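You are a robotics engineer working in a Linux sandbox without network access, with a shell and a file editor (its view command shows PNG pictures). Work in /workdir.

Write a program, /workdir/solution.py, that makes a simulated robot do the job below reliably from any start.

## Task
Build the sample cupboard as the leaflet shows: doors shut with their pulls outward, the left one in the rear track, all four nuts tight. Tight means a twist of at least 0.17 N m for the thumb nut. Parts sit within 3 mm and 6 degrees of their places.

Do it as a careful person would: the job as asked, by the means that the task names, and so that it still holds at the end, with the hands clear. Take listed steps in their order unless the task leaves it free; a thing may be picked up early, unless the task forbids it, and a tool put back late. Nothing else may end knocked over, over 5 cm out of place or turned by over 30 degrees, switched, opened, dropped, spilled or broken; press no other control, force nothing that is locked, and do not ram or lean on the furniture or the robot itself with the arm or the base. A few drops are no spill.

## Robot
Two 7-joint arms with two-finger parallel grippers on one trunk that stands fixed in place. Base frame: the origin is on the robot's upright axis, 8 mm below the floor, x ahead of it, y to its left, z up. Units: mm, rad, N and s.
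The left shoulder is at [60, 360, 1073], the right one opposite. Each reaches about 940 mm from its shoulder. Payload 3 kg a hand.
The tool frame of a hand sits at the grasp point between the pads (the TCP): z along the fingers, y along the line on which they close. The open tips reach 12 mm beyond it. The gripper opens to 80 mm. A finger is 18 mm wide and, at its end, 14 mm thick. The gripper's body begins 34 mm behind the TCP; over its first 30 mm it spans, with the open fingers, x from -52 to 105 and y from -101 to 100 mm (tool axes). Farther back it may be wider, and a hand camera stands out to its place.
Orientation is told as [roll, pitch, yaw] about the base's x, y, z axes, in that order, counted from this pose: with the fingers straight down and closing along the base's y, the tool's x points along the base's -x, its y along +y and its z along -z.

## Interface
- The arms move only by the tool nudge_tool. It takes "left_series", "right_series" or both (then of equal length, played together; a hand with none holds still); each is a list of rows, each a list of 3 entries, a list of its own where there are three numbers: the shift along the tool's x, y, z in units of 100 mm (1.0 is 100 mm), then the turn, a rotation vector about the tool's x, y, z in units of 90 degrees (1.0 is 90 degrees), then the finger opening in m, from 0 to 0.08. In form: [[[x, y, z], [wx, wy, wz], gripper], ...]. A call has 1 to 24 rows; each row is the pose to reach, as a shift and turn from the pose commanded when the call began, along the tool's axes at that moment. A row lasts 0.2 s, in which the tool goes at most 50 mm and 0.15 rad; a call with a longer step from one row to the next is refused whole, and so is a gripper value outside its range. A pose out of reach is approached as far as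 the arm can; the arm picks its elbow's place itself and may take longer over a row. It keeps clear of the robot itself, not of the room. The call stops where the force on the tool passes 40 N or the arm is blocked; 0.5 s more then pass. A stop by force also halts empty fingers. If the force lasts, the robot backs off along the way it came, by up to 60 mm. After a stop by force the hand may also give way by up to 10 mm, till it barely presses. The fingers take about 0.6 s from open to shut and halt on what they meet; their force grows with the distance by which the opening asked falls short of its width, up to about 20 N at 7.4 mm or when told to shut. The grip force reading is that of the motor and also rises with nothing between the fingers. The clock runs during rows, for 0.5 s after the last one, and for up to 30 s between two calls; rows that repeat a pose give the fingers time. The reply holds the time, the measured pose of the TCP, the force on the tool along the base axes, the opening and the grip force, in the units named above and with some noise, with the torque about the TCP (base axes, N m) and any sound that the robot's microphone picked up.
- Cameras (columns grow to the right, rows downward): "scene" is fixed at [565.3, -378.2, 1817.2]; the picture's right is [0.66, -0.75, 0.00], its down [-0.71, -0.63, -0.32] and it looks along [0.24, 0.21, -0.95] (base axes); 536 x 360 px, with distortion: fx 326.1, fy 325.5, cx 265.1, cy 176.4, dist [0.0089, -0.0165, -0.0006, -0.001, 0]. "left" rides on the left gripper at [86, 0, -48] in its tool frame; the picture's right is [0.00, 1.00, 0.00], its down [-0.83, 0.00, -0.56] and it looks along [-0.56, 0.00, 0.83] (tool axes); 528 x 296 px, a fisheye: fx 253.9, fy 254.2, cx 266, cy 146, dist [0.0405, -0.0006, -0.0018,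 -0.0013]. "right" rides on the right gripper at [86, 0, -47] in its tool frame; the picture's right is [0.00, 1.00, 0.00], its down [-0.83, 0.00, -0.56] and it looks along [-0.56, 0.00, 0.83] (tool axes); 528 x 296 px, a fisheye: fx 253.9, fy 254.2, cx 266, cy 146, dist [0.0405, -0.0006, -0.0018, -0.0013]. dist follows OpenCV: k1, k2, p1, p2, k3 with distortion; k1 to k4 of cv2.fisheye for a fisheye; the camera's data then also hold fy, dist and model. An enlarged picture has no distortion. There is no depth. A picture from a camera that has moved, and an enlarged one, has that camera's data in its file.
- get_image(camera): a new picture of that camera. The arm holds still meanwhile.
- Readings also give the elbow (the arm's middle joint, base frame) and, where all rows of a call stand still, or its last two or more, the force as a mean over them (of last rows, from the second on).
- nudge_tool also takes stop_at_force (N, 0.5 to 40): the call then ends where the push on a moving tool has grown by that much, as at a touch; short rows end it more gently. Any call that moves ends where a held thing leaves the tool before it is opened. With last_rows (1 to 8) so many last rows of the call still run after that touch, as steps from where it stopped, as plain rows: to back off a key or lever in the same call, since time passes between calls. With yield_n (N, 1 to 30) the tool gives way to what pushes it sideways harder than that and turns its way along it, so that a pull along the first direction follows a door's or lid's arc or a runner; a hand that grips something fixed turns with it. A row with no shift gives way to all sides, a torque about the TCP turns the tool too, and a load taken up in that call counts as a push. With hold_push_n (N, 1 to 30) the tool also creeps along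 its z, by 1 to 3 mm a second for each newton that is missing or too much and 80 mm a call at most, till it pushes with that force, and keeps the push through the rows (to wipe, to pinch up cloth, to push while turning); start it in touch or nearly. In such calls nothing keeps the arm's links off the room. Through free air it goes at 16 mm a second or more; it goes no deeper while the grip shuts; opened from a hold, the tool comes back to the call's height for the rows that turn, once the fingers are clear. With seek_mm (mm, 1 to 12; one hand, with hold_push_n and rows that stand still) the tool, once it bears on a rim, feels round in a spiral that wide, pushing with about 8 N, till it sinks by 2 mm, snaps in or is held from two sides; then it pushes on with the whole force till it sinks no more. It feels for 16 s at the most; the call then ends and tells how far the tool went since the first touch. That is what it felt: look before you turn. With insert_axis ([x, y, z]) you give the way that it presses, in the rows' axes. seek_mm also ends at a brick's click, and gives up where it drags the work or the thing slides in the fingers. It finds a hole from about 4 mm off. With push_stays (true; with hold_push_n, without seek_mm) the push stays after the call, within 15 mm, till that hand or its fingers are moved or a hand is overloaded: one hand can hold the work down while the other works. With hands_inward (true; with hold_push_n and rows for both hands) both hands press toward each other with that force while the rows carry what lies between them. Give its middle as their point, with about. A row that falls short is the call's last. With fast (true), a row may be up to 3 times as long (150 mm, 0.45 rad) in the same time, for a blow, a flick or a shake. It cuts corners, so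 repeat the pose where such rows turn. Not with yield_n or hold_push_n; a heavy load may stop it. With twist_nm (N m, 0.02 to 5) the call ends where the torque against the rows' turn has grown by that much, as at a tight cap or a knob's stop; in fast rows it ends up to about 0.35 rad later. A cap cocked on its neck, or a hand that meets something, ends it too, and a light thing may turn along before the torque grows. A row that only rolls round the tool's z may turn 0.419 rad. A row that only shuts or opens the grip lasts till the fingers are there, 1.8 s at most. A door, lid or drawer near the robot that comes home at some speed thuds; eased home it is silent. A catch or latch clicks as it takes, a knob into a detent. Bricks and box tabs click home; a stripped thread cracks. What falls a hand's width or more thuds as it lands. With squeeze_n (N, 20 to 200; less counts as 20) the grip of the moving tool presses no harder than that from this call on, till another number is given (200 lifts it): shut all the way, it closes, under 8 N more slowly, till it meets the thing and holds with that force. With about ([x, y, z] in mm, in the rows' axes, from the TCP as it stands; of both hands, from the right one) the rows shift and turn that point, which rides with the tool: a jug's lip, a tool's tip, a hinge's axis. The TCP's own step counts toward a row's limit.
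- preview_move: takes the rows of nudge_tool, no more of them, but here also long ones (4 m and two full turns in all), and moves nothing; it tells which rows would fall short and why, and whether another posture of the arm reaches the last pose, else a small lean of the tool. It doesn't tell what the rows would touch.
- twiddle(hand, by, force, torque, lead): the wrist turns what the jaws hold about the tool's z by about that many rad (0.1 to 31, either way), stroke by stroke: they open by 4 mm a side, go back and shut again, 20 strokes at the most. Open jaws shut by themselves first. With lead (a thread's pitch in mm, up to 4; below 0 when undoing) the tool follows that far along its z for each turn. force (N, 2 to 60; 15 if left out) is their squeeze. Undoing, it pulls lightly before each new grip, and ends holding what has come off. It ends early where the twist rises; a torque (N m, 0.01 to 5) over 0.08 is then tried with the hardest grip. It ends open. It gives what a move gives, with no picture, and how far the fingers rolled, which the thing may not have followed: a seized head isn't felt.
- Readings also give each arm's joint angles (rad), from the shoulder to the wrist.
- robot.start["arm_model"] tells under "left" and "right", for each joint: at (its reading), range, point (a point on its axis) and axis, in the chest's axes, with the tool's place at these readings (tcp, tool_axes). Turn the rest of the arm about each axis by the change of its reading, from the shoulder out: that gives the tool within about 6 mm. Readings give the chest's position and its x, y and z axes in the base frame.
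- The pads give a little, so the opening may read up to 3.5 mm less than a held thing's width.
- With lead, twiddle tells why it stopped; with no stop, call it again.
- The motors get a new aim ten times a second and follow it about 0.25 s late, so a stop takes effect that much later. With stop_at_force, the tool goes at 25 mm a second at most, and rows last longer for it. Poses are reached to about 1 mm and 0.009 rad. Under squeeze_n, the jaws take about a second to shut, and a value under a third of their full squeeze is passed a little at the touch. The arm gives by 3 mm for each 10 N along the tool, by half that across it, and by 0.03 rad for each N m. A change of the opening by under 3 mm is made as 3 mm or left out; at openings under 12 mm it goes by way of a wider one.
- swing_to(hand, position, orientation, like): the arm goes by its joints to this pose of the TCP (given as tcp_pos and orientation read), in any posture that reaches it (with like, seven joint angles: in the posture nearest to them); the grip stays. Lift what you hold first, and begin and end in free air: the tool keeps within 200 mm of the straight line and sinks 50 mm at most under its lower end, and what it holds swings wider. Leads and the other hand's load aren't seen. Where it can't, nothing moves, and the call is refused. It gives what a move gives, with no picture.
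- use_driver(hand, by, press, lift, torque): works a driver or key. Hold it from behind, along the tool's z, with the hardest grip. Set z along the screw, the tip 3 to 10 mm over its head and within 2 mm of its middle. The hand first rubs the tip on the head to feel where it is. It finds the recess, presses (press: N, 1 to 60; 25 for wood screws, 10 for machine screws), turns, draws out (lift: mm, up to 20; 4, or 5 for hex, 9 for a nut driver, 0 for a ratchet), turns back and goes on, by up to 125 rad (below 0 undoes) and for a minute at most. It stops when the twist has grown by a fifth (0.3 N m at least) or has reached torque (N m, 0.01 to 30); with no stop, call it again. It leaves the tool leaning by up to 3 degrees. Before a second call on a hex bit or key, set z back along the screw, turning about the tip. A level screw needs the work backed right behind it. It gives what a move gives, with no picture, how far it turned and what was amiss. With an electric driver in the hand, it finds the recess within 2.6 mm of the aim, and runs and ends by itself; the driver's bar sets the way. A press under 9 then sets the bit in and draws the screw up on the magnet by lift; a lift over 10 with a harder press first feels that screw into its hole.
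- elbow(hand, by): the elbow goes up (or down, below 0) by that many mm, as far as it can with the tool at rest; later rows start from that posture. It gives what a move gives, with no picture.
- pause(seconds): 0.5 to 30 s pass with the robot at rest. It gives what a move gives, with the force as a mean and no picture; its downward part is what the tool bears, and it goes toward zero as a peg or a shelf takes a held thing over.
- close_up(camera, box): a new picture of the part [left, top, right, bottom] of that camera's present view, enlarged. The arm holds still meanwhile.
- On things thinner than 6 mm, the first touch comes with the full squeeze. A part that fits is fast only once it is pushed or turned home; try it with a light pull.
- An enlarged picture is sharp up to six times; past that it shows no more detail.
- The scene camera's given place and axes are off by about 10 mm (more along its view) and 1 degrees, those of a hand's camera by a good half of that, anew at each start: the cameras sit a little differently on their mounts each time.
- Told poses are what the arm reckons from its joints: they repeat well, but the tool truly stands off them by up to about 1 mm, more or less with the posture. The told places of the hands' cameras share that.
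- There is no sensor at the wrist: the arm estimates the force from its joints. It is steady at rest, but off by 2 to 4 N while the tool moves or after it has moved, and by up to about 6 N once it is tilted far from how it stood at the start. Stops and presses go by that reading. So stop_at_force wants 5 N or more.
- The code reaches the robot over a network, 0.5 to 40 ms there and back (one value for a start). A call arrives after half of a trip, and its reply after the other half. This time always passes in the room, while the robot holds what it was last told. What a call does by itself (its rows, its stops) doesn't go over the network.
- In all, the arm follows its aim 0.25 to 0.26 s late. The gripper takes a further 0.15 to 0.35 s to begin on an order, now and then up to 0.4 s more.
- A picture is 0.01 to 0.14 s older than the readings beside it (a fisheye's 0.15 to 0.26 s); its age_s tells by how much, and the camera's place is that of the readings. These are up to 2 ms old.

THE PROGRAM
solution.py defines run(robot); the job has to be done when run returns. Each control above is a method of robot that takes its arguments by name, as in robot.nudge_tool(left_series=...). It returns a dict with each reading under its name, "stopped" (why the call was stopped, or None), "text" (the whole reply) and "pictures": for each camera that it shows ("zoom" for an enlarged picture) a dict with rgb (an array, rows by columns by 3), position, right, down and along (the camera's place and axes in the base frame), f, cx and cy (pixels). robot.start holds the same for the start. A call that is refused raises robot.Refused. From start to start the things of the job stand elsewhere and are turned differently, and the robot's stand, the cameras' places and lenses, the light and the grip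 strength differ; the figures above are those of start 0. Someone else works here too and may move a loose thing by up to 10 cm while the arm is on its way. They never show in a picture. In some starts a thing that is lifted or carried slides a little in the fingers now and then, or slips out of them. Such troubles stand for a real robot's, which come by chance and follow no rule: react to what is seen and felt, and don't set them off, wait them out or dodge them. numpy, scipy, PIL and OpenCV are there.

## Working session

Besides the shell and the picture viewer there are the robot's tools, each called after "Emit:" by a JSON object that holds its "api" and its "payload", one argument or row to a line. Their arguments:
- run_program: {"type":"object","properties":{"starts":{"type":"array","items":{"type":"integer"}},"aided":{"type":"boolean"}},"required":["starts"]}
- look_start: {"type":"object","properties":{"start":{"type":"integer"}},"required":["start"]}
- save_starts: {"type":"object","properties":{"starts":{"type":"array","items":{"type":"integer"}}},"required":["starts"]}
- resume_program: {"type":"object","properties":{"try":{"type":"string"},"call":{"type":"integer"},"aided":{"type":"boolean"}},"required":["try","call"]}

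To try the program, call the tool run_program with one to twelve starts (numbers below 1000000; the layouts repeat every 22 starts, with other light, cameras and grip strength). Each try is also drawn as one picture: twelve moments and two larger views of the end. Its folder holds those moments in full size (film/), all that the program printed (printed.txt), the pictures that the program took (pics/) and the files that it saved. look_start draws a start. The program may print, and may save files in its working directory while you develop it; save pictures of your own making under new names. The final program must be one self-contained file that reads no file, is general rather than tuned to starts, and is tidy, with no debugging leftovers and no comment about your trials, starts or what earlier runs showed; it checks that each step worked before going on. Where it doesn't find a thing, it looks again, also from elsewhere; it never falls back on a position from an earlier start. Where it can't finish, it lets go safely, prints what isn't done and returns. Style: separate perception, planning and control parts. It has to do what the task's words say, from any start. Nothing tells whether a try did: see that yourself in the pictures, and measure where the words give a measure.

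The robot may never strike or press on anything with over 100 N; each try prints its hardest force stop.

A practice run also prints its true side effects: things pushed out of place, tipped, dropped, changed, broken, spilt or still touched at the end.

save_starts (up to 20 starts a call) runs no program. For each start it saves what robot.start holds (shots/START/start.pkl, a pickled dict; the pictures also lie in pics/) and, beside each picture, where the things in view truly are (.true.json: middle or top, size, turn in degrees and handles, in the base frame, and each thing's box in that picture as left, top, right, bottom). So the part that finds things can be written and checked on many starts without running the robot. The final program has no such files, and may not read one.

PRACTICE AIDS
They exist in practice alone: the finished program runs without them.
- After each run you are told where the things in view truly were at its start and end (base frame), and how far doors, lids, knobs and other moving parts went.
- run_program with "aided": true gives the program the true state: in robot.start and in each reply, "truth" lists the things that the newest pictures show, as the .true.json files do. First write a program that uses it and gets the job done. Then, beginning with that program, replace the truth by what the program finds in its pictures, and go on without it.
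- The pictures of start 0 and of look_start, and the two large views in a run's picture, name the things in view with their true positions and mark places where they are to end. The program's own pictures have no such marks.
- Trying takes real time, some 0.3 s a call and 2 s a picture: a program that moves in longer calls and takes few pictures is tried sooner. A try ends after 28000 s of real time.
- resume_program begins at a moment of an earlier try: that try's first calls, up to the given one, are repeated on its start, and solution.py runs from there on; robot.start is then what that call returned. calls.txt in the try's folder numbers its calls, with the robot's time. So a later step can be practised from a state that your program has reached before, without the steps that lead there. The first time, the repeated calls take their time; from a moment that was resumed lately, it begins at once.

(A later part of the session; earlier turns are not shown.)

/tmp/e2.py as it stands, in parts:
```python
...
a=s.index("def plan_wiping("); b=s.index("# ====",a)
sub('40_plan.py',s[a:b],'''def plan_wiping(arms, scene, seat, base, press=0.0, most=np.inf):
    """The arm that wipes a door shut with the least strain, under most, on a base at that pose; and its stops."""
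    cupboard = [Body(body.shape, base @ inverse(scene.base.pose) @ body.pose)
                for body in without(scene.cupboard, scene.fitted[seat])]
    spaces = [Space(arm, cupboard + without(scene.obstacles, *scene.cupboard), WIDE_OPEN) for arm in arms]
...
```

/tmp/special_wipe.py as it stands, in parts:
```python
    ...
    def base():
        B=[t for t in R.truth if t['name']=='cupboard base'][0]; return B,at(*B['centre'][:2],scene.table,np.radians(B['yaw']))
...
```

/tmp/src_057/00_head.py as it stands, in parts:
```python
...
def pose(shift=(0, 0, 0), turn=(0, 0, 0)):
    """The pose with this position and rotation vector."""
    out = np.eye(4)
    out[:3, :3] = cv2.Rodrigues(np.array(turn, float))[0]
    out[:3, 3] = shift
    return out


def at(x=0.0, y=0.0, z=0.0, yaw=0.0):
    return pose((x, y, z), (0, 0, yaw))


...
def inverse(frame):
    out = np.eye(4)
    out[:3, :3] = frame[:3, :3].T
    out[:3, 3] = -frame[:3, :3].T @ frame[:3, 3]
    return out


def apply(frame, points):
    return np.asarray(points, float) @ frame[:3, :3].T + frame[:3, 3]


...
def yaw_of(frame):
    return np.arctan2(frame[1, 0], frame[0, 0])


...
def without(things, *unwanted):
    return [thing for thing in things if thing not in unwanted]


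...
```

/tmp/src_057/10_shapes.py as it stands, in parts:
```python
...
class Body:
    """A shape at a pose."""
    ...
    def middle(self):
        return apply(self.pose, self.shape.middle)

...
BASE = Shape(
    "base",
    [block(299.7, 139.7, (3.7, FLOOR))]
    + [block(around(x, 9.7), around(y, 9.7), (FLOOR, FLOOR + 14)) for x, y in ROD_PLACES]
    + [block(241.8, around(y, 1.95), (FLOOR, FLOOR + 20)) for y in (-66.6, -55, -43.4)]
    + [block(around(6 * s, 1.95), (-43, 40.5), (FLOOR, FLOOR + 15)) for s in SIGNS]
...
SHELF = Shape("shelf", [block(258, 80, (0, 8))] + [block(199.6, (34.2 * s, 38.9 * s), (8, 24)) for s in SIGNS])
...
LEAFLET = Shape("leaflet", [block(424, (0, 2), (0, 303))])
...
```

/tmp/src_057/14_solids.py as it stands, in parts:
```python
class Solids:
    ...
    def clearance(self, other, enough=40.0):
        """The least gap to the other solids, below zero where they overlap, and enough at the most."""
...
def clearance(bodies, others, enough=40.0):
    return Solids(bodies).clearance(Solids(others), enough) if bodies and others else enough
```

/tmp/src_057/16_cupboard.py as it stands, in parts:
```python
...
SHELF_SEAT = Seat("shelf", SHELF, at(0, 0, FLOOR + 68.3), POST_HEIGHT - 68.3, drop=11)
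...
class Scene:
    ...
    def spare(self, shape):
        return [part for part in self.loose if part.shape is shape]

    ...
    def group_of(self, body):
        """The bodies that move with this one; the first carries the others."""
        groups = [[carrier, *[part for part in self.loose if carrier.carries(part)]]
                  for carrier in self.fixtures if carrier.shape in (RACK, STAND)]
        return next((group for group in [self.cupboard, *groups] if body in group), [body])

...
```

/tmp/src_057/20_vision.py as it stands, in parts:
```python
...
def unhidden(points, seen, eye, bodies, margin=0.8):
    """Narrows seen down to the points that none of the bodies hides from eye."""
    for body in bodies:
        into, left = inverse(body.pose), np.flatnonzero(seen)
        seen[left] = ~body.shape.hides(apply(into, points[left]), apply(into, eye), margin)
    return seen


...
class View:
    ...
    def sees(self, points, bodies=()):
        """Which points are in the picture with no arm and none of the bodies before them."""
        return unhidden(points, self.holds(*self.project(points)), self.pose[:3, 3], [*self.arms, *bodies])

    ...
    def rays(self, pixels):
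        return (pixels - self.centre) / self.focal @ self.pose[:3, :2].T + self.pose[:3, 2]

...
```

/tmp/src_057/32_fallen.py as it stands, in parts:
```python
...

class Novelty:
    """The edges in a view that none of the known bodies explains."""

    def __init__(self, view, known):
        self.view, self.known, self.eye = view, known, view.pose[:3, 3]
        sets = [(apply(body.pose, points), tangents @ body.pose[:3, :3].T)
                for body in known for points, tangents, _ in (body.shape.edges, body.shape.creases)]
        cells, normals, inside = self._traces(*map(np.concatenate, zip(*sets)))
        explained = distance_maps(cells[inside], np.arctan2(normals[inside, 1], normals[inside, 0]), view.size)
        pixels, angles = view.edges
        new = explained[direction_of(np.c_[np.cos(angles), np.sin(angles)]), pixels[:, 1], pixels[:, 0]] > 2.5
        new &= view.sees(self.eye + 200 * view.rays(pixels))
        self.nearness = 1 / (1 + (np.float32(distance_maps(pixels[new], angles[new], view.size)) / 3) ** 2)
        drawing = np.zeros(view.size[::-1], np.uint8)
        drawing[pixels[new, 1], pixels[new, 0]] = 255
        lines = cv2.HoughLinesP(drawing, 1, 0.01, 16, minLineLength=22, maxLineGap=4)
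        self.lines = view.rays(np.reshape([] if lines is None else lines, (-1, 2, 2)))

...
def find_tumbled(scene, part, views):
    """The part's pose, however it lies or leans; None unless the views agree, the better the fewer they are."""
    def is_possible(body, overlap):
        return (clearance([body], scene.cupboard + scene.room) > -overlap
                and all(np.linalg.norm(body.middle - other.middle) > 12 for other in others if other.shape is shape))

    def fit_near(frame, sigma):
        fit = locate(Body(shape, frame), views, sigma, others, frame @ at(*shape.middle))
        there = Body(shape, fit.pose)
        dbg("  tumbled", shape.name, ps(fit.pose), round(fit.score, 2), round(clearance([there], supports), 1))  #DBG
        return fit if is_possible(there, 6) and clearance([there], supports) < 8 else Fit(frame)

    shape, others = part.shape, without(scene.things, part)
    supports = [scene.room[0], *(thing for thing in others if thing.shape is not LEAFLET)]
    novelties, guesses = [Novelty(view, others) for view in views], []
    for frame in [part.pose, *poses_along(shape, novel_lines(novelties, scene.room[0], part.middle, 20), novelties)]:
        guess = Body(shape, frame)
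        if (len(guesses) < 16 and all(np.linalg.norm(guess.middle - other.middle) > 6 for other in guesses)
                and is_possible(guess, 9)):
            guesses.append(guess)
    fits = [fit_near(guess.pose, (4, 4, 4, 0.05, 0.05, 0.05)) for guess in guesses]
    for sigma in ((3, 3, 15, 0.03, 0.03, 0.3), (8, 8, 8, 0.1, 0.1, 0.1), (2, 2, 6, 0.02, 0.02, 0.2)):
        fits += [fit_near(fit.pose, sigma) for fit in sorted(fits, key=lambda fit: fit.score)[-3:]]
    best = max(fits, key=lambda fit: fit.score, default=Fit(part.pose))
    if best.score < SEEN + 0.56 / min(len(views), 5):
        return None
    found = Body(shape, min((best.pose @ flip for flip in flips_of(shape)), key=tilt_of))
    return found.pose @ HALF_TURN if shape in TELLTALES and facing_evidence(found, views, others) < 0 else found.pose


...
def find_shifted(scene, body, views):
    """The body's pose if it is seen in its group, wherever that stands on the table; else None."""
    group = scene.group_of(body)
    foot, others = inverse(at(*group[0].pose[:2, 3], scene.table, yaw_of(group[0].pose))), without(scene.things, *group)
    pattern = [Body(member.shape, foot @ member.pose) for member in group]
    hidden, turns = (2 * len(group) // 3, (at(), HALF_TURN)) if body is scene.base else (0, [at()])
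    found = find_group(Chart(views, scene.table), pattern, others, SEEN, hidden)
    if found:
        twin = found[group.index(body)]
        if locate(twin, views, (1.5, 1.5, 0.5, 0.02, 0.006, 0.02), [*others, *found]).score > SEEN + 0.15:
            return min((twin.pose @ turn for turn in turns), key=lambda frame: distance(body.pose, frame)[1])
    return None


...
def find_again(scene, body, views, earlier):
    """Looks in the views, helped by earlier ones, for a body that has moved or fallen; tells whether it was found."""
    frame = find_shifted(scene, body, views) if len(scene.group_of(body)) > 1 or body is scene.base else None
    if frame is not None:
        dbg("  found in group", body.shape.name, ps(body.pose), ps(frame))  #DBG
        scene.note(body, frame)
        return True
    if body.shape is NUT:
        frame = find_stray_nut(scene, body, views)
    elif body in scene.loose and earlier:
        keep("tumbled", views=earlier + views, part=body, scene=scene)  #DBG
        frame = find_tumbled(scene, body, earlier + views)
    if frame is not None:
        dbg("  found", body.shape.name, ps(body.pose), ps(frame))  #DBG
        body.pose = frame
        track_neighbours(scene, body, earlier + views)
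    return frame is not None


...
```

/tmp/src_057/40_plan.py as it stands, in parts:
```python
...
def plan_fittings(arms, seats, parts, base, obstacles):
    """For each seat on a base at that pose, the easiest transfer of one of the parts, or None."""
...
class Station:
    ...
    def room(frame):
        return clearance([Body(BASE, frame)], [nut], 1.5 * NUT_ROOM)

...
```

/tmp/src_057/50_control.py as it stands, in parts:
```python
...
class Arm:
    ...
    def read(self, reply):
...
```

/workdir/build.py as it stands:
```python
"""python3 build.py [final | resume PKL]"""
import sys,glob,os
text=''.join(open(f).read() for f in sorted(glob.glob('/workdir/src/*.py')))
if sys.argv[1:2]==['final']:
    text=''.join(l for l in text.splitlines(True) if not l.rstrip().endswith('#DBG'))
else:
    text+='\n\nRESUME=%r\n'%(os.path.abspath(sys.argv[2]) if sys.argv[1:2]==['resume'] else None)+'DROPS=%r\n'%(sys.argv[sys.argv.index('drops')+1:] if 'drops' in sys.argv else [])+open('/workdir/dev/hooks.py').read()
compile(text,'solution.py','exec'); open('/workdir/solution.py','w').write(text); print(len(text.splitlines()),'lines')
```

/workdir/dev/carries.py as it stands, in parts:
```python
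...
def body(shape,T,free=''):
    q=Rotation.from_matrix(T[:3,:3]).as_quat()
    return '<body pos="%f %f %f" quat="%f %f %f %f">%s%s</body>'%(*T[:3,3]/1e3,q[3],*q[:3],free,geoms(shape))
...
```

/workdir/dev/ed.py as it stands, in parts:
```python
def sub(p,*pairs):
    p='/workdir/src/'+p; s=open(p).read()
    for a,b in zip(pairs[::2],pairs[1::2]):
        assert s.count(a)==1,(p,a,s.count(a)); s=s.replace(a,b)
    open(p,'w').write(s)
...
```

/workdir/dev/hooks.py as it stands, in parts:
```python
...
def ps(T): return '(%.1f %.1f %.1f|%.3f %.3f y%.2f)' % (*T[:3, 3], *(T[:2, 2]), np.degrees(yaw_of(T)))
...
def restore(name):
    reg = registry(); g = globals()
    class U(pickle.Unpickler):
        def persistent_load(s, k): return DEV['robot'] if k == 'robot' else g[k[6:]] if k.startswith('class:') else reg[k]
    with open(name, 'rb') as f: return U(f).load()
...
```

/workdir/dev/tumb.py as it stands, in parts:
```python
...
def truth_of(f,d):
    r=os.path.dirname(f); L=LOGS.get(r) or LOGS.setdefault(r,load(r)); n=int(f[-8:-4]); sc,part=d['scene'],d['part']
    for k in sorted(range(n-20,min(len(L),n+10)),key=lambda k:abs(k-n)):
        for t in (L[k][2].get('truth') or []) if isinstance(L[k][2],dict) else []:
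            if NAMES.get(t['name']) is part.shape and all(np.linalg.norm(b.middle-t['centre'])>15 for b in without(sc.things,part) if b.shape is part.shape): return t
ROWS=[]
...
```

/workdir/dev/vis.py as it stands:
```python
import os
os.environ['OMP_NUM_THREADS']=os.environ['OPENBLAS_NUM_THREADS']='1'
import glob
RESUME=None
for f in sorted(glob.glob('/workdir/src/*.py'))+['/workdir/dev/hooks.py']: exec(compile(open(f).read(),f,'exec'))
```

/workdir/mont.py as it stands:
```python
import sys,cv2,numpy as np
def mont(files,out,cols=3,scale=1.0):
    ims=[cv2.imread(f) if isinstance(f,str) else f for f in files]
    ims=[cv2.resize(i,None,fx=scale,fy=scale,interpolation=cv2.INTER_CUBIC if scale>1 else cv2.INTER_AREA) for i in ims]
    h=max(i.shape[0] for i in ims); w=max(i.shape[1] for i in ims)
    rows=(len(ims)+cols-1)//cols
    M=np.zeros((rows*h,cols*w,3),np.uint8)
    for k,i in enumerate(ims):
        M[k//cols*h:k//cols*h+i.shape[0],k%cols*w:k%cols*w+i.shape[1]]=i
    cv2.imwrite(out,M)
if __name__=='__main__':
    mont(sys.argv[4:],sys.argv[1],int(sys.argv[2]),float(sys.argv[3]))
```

```bash
cd /workdir; cat > /tmp/e.py <<'E'
exec(open('/workdir/dev/ed.py').read())
sub('32_fallen.py',
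'''    """The edges in a view that none of the known bodies explains."""''',
'''    """The edges in a view that none of the known bodies explains, nor the print on the leaflet."""''',
'''        new &= view.sees(self.eye + 200 * view.rays(pixels))
''',
'''        new &= view.sees(self.eye + 200 * view.rays(pixels))
        new = unhidden(self.eye + 2000 * view.rays(pixels), new, self.eye, leaflets_in(known))
''',
'''class Novelty:
''',
'''def leaflets_in(bodies):
    return [body for body in bodies if body.shape is LEAFLET]


class Novelty:
''',
'''        return (clearance([body], scene.cupboard + scene.room) > -overlap
''',
'''        return (clearance([body], scene.cupboard + scene.room) > -overlap
                and unhidden(body.middle[None], np.array([True]), views[-1].pose[:3, 3], leaflets_in(others), 15)[0]
''',
'''    supports = [scene.room[0], *(thing for thing in others if thing.shape is not LEAFLET)]
''',
'''    supports = [scene.room[0], *without(others, *leaflets_in(others))]
''',
'''    foot, others = inverse(at(*group[0].pose[:2, 3], scene.table, yaw_of(group[0].pose))), without(scene.things, *group)
    pattern = [Body(member.shape, foot @ member.pose) for member in group]
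''',
'''    others = without(scene.things, *group)
    pattern = [Body(member.shape, inverse(group[0].pose) @ member.pose) for member in group]
''',
'''    frame = find_shifted(scene, body, views) if len(scene.group_of(body)) > 1 or body is scene.base else None
''',
'''    is_steady = len(scene.group_of(body)) > 1 or body.shape in (BASE, SHELF)
    frame = find_shifted(scene, body, views) if is_steady else None
''')
E
python3 /tmp/e.py; (python3 dev/tumb.py 0 2 > /tmp/tb0 2>&1 & python3 dev/tumb.py 1 2 > /tmp/tb1 2>&1; wait); sort /tmp/tb0 /tmp/tb1 | grep -v '^  ' > /tmp/tb_after; paste <(awk '{print $1,$2,$3,$4,$5,$7,$9,$11}' /tmp/tb_before) <(awk '{print $9,$11}' /tmp/tb_after)
```

```text
031 155 0576 divi v2 0 None [0.72,	None [0.72,
031 155 0584 divi v3 0 22 [0.87,	21 [0.87,
032 167 0324 corn v2 0 0 [0.86,	0 [0.86,
032 168 0284 corn v2 0 None [0.76,	None [0.76,
032 176 0305 corn v2 78 None [0.62,	2 [0.88,
032 176 0313 corn v3 78 None [0.62,	2 [0.86,
032 176 0320 corn v4 78 0 [0.78,	1 [0.82,
032 176 0344 corn v2 78 1 [0.8,	1 [0.82,
034 188 0213 corn v2 80 None [0.77,	1 [0.8,
034 188 0239 corn v2 90 1 [0.87,	1 [0.85,
034 188 0274 corn v2 90 None [0.84,	1 [0.84,
034 188 0294 corn v2 90 None [0.5,	None [0.52,
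034 188 0323 corn v2 90 None [0.75,	124 [0.81,
034 191 0225 corn v2 90 0 [0.89,	0 [0.88,
034 191 0265 corn v2 103 0 [0.9,	5 [0.83,
034 191 0295 corn v2 0 0 [0.85,	0 [0.85,
034 191 0373 corn v2 0 0 [0.87,	0 [0.87,
034 195 0234 corn v2 74 None [0.77,	1 [0.86,
034 195 0240 corn v3 74 0 [0.84,	4 [0.81,
034 195 0286 corn v2 90 0 [0.89,	0 [0.88,
034 197 0232 corn v2 90 2 [0.91,	2 [0.91,
034 197 0264 corn v2 90 3 [0.84,	3 [0.86,
034 197 0300 corn v2 90 0 [0.85,	0 [0.85,
034 197 0406 corn v2 100 None [0.53,	None [0.51,
034 197 0419 corn v3 100 None [0.56,	None [0.55,
034 197 0423 corn v4 100 0 [0.79,	0 [0.8,
035 179 0211 corn v2 90 0 [0.91,	0 [0.89,
035 179 0301 corn v2 0 0 [0.88,	0 [0.9,
035 179 0375 corn v2 82 None [0.61,	None [0.61,
035 179 0381 corn v3 82 None [0.58,	None [0.56,
035 179 0385 corn v4 82 0 [0.86,	0 [0.86,
035 179 0419 corn v2 90 0 [0.91,	0 [0.92,
035 179 0450 corn v2 82 None [0.74,	0 [0.9,
035 179 0465 corn v3 82 0 [0.9,	0 [0.9,
035 179 0469 corn v4 82 0 [0.88,	0 [0.87,
035 179 0478 corn v5 82 0 [0.88,	0 [0.87,
035 179 0773 shel v2 0 0 [0.91,	0 [0.91,
035 179 0951 top v2 12 None [0.56,	None [0.56,
035 179 0961 top v3 30 None [0.49,	None [0.45,
035 179 0965 top v4 6 None [0.46,	None [0.46,
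035 179 0975 top v5 6 None [0.5,	None [0.48,
035 179 0981 top v6 6 None [0.5,	None [0.49,
035 179 0987 top v6 6 None [0.57,	None [0.57,
035 179 0994 top v6 6 None [0.46,	0 [0.67,
035 179 1000 top v6 6 None [0.55,	0 [0.8,
035 179 1006 top v6 6 None [0.53,	0 [0.81,
035 179 1034 top v17 6 1 [0.73,	1 [0.73,
035 179 1058 top v17 6 1 [0.73,	1 [0.73,
035 179 1082 top v17 6 None [0.43,	None [0.46,
035 182 0220 corn v2 90 0 [0.88,	1 [0.87,
035 182 0352 corn v2 79 None [0.5,	0 [0.91,
035 182 0360 corn v3 79 0 [0.9,	1 [0.91,
035 182 0372 corn v4 79 1 [0.89,	1 [0.89,
035 182 0407 corn v2 94 1 [0.87,	None [0.51,
035 182 0439 corn v2 90 None [0.64,	None [0.66,
035 182 0465 corn v2 90 1 [0.9,	1 [0.93,
035 182 0550 corn v2 97 0 [0.88,	0 [0.9,
035 185 0239 corn v2 0 1 [0.86,	1 [0.86,
035 185 0268 corn v2 0 None [0.67,	0 [0.86,
035 185 0319 corn v2 90 1 [0.85,	1 [0.87,
035 185 0354 corn v2 90 114 [0.85,	1 [0.87,
035 185 0380 corn v2 90 158 [0.78,	156 [0.83,
035 185 0399 corn v2 90 1 [0.87,	1 [0.88,
035 185 0405 corn v3 90 1 [0.88,	1 [0.87,
035 185 0409 corn v4 90 1 [0.85,	1 [0.85,
035 185 0431 corn v2 0 None [0.75,	1 [0.85,
035 195 0220 corn v2 0 0 [0.89,	0 [0.89,
035 195 0308 corn v2 78 0 [0.87,	0 [0.87,
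035 195 0353 corn v2 0 0 [0.91,	0 [0.9,
036 207 0197 shel v2 0 1 [0.89,	1 [0.88,
039 221 0552 shel v2 0 0 [0.93,	0 [0.93,
044 236 0779 top v2 None None [0.88,	None [0.88,
053 249 0566 shel v2 0 0 [0.84,	0 [0.84,
053 253 0434 back v2 11 1 [0.93,	1 [0.92,
053 253 0547 back v2 11 1 [0.94,	1 [0.94,
057 271 0557 shel v2 0 257 [0.91,	None [0.77,
057 271 0569 shel v2 0 252 [0.84,	None [0.7,
057 271 0581 shel v2 0 253 [0.99,	None [0.72,
057 271 0590 shel v3 0 262 [0.85,	None [0.45,
057 271 0604 shel v2 0 262 [0.93,	None [0.57,
057 271 0619 shel v2 0 252 [0.94,	None [0.43,
057 271 0631 shel v2 0 260 [0.79,	None [0.55,
057 271 0643 shel v2 0 255 [0.98,	None [0.53,
```

```bash
cd /workdir; cat > /tmp/e.py <<'E'
exec(open('/workdir/dev/ed.py').read())
sub('32_fallen.py',
'''                and unhidden(body.middle[None], np.array([True]), views[-1].pose[:3, 3], leaflets_in(others), 15)[0]
''','',
'''def leaflets_in(bodies):
    return [body for body in bodies if body.shape is LEAFLET]


''','',
'''        new = unhidden(self.eye + 2000 * view.rays(pixels), new, self.eye, leaflets_in(known))
''',
'''        printed = [body for body in known if body.shape is LEAFLET]
        new = unhidden(self.eye + 2000 * view.rays(pixels), new, self.eye, printed)
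''',
'''    supports = [scene.room[0], *without(others, *leaflets_in(others))]
''',
'''    supports = [scene.room[0], *(thing for thing in others if thing.shape is not LEAFLET)]
''')
E
python3 /tmp/e.py; python3 dev/tumb.py 0 1 '271.*0557'
cat > /tmp/t1.py <<'E'
import sys; sys.argv=sys.argv[:1]
exec(open('/workdir/dev/tumb.py').read())
def dbg(*a):
    if a[0]=='  candidate': ROWS.append(a[2:])
for f in sorted(glob.glob('/workdir/runs/*/tumbled_*.pkl')):
    d=restore(f)
    if d['part'].shape is not SHELF: continue
    t=truth_of(f,d)
    sc,part=d['scene'],d['part']; out=[]
    for v in d['views']:
        ROWS.clear()
        T=find_shifted(sc,part,[v])
        out.append((None if T is None else int(np.linalg.norm(apply(T,SHELF.middle)-t['centre'])),max([float(r[1]) for r in ROWS],default=0)))
    print(f[14:17],f[23:26],f[-8:-4],out,flush=True)
d=restore('/workdir/runs/057_start271/job_0537.pkl'); job=d['job']; sc=job.scene
sh=sc.spare(SHELF)[0]; sh.pose=at(661.8,103.6,sc.table,np.radians(99))
t0=time.time(); p=plan_fittings(job.arms,[SHELF_SEAT],[sh],sc.base.pose,sc.obstacles); print({k.name:v and (v.arm.side,round(v.cost,1)) for k,v in p.items()},time.time()-t0)
E
timeout 550 python3 /tmp/t1.py; grep -l "found top" runs/*/printed.txt; grep -h "the top is\|the top isn" runs/*/printed.txt | cut -c1-120 | sort | uniq -c
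```

```text
057 271 0557 shel v2 tilt 0 err None best [0.85, 0.77, 0.77] 4s
035 179 0773 [(0, 0.86), (0, 0.74)]
036 207 0197 [(1, 0.88), (0, 0.9)]
039 221 0552 [(1, 0.86), (0, 0.77)]
053 249 0566 [(0, 0.86), (0, 0.8)]
057 271 0557 [(0, 0.74), (0, 0.59)]
057 271 0569 [(1, 0.75), (None, 0.0)]
057 271 0581 [(None, 0.0), (1, 0.77)]
057 271 0590 [(None, 0.0), (1, 0.77), (None, 0.0)]
057 271 0604 [(None, 0.0), (None, 0.0)]
057 271 0619 [(1, 0.73), (None, 0.0)]
057 271 0631 [(None, 0.0), (None, 0.0)]
057 271 0643 [(None, 0.0), (None, 0.0)]
{'shelf': ('left', np.float64(2.3))} 0.6199901103973389
```

```bash
cd /workdir; cat > /tmp/t2.py <<'E'
import sys; sys.argv=sys.argv[:1]
exec(open('/workdir/dev/tumb.py').read())
for f in ['/workdir/runs/057_start271/tumbled_0557.pkl','/workdir/runs/034_start188/tumbled_0323.pkl','/workdir/runs/035_start185/tumbled_0380.pkl']:
    d=restore(f); t=truth_of(f,d); ROWS.clear()
    sc,part=d['scene'],d['part']
    T=find_tumbled(sc,part,d['views'])
    print(f[-30:],t['centre'],t.get('tilt'),T is not None and ps(T),[ps(b.pose) for b in sc.fixtures if b.shape is LEAFLET])
    for r in sorted(ROWS,key=lambda r:-r[1])[:4]: print('   ',r)
E
python3 /tmp/t2.py; grep -h "found" runs/*/printed.txt | awk '{$1="";print}' | sed 's/(.*//' | sed 's/^[ 0-9.]*//' | sort | uniq -c | sort -rn | head -20
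```

```text
/057_start271/tumbled_0557.pkl [662.0, 104.0, 754.0] 0 False ['(879.6 83.9 742.3|0.500 0.020 y-87.67)']
    ('(915.1 168.1 737.5|-0.137 -0.013 y92.61)', 0.85, np.float64(-10.2))
    ('(662.2 103.8 742.4|0.004 0.005 y-80.84)', 0.77, np.float64(0.4))
    ('(662.4 103.6 742.5|0.004 0.003 y-80.97)', 0.77, np.float64(0.8))
    ('(662.3 103.7 742.5|0.004 0.004 y99.08)', 0.77, np.float64(0.6))
/034_start188/tumbled_0323.pkl [733.0, -151.0, 743.0] 90 (825.5 -1.1 741.9|-0.886 -0.463 y-93.94) ['(951.2 -106.2 732.3|0.478 -0.148 y-107.36)']
    ('(825.5 -1.1 741.9|-0.886 -0.463 y-93.94)', 0.81, np.float64(-1.0))
    ('(823.7 -1.4 743.4|-0.882 -0.470 y-17.52)', 0.8, np.float64(-1.2))
    ('(826.0 -0.8 741.8|-0.886 -0.463 y-95.79)', 0.79, np.float64(-1.1))
    ('(826.7 -0.9 740.7|-0.890 -0.456 y-126.25)', 0.79, np.float64(-2.0))
/035_start185/tumbled_0380.pkl [719.0, -275.0, 756.0] 90 (770.2 -133.1 729.9|0.002 0.006 y29.10) ['(1020.8 -74.2 732.6|0.496 0.057 y-83.42)']
    ('(770.2 -133.1 729.9|0.002 0.006 y29.10)', 0.83, np.float64(-0.1))
    ('(770.2 -133.1 730.2|0.001 0.006 y29.05)', 0.82, np.float64(0.2))
    ('(770.6 -133.4 730.0|-0.002 0.009 y28.94)', 0.82, np.float64(-0.0))
    ('(770.6 -133.4 730.0|-0.002 0.009 y28.94)', 0.82, np.float64(-0.0))
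```

```bash
cd /workdir; python3 build.py final; awk 'length>120' solution.py; grep -n "dbg\|keep(\|truth\|open(\|pickle" solution.py; python3 -m pyflakes solution.py 2>&1 | head; python3 - <<'E'
import re,ast
s=open('/workdir/solution.py').read()
t=ast.parse(s)
names=[n.name for n in ast.walk(t) if isinstance(n,(ast.FunctionDef,ast.ClassDef))]+[x.id for n in t.body if isinstance(n,ast.Assign) for tg in n.targets for x in ast.walk(tg) if isinstance(x,ast.Name)]
print([n for n in names if len(re.findall(r'\b'+n+r'\b',s))<2])
E
cp solution.py /tmp/final_058.py; diff /tmp/final_055.py solution.py
```

```text
3084 lines
python3.13: No module named pyflakes
['__len__']
526a527,530
> class Stranded(Missing):
>     """A part can't be taken from where it is thought to be."""
> 
> 
1292c1296
<     """The edges in a view that none of the known bodies explains."""
---
>     """The edges in a view that none of the known bodies explains, nor the print on the leaflet."""
1302a1307,1308
>         printed = [body for body in known if body.shape is LEAFLET]
>         new = unhidden(self.eye + 2000 * view.rays(pixels), new, self.eye, printed)
1410,1411c1416,1417
<     foot, others = inverse(at(*group[0].pose[:2, 3], scene.table, yaw_of(group[0].pose))), without(scene.things, *group)
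<     pattern = [Body(member.shape, foot @ member.pose) for member in group]
---
>     others = without(scene.things, *group)
>     pattern = [Body(member.shape, inverse(group[0].pose) @ member.pose) for member in group]
1433c1439,1440
<     frame = find_shifted(scene, body, views) if len(scene.group_of(body)) > 1 or body is scene.base else None
---
>     is_steady = len(scene.group_of(body)) > 1 or body.shape in (BASE, SHELF)
>     frame = find_shifted(scene, body, views) if is_steady else None
2496a2504
>         self.lost_at = {}       # where each part was when it was last missed
2589,2594c2597,2602
<     def searching_looks(self, part):
<         """Views round a part's last place, then of what those left out, then of the whole table."""
<         spots = self.scene.spots_round(part.middle, SEARCHES[-1][-1])
<         apart, unseen = np.linalg.norm((spots - part.middle)[:, :2], axis=1), np.ones(len(spots), bool)
<         tiles = np.round((spots - part.middle) / 170) @ (1, 10, 100) * (part.shape is NUT)
<         arms = sorted(self.link.arms, key=lambda arm: np.linalg.norm(arm.shoulder - part.middle))
---
>     def searching_looks(self, part, place):
>         """Views round a place where a part was, then of what those left out, then of the whole table."""
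>         spots = self.scene.spots_round(place, SEARCHES[-1][-1])
>         apart, unseen = np.linalg.norm((spots - place)[:, :2], axis=1), np.ones(len(spots), bool)
>         tiles = np.round((spots - place) / 170) @ (1, 10, 100) * (part.shape is NUT)
>         arms = sorted(self.link.arms, key=lambda arm: np.linalg.norm(arm.shoulder - place))
2606,2610c2614,2623
<     def search(self, part):
<         earlier = []
<         for views in self.searching_looks(part):
<             if views and find_again(self.scene, part, views, earlier[-5:]):
<                 return
---
>     def search(self, part, doubtful=False):
>         """Looks for a part till it is seen; if its last place is doubtful, till it is seen elsewhere."""
>         last, earlier = part.middle, []
>         places = [last, *self.lost_at.get(part, [])] if doubtful else [last]
>         if not doubtful:
>             self.lost_at[part] = places
>         for views in (views for place in places for views in self.searching_looks(part, place) if views):
>             if find_again(self.scene, part, views, earlier[-5:]):
>                 if not doubtful or np.linalg.norm(part.middle - last) > 3:
>                     return
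2612c2625,2626
<         raise Trouble(f"the {part.shape.name} is nowhere to be seen")
---
>         if not doubtful:
>             raise Trouble(f"the {part.shape.name} is nowhere to be seen")
2966c2980
<         raise Trouble(f"no arm can bring the {seats[0].name} to its place")
---
>         raise Stranded(parts[0], "can't be brought to its place by either arm")
3031c3045
<                     self.scout.search(trouble.part)
---
>                     self.scout.search(trouble.part, isinstance(trouble, Stranded))
```

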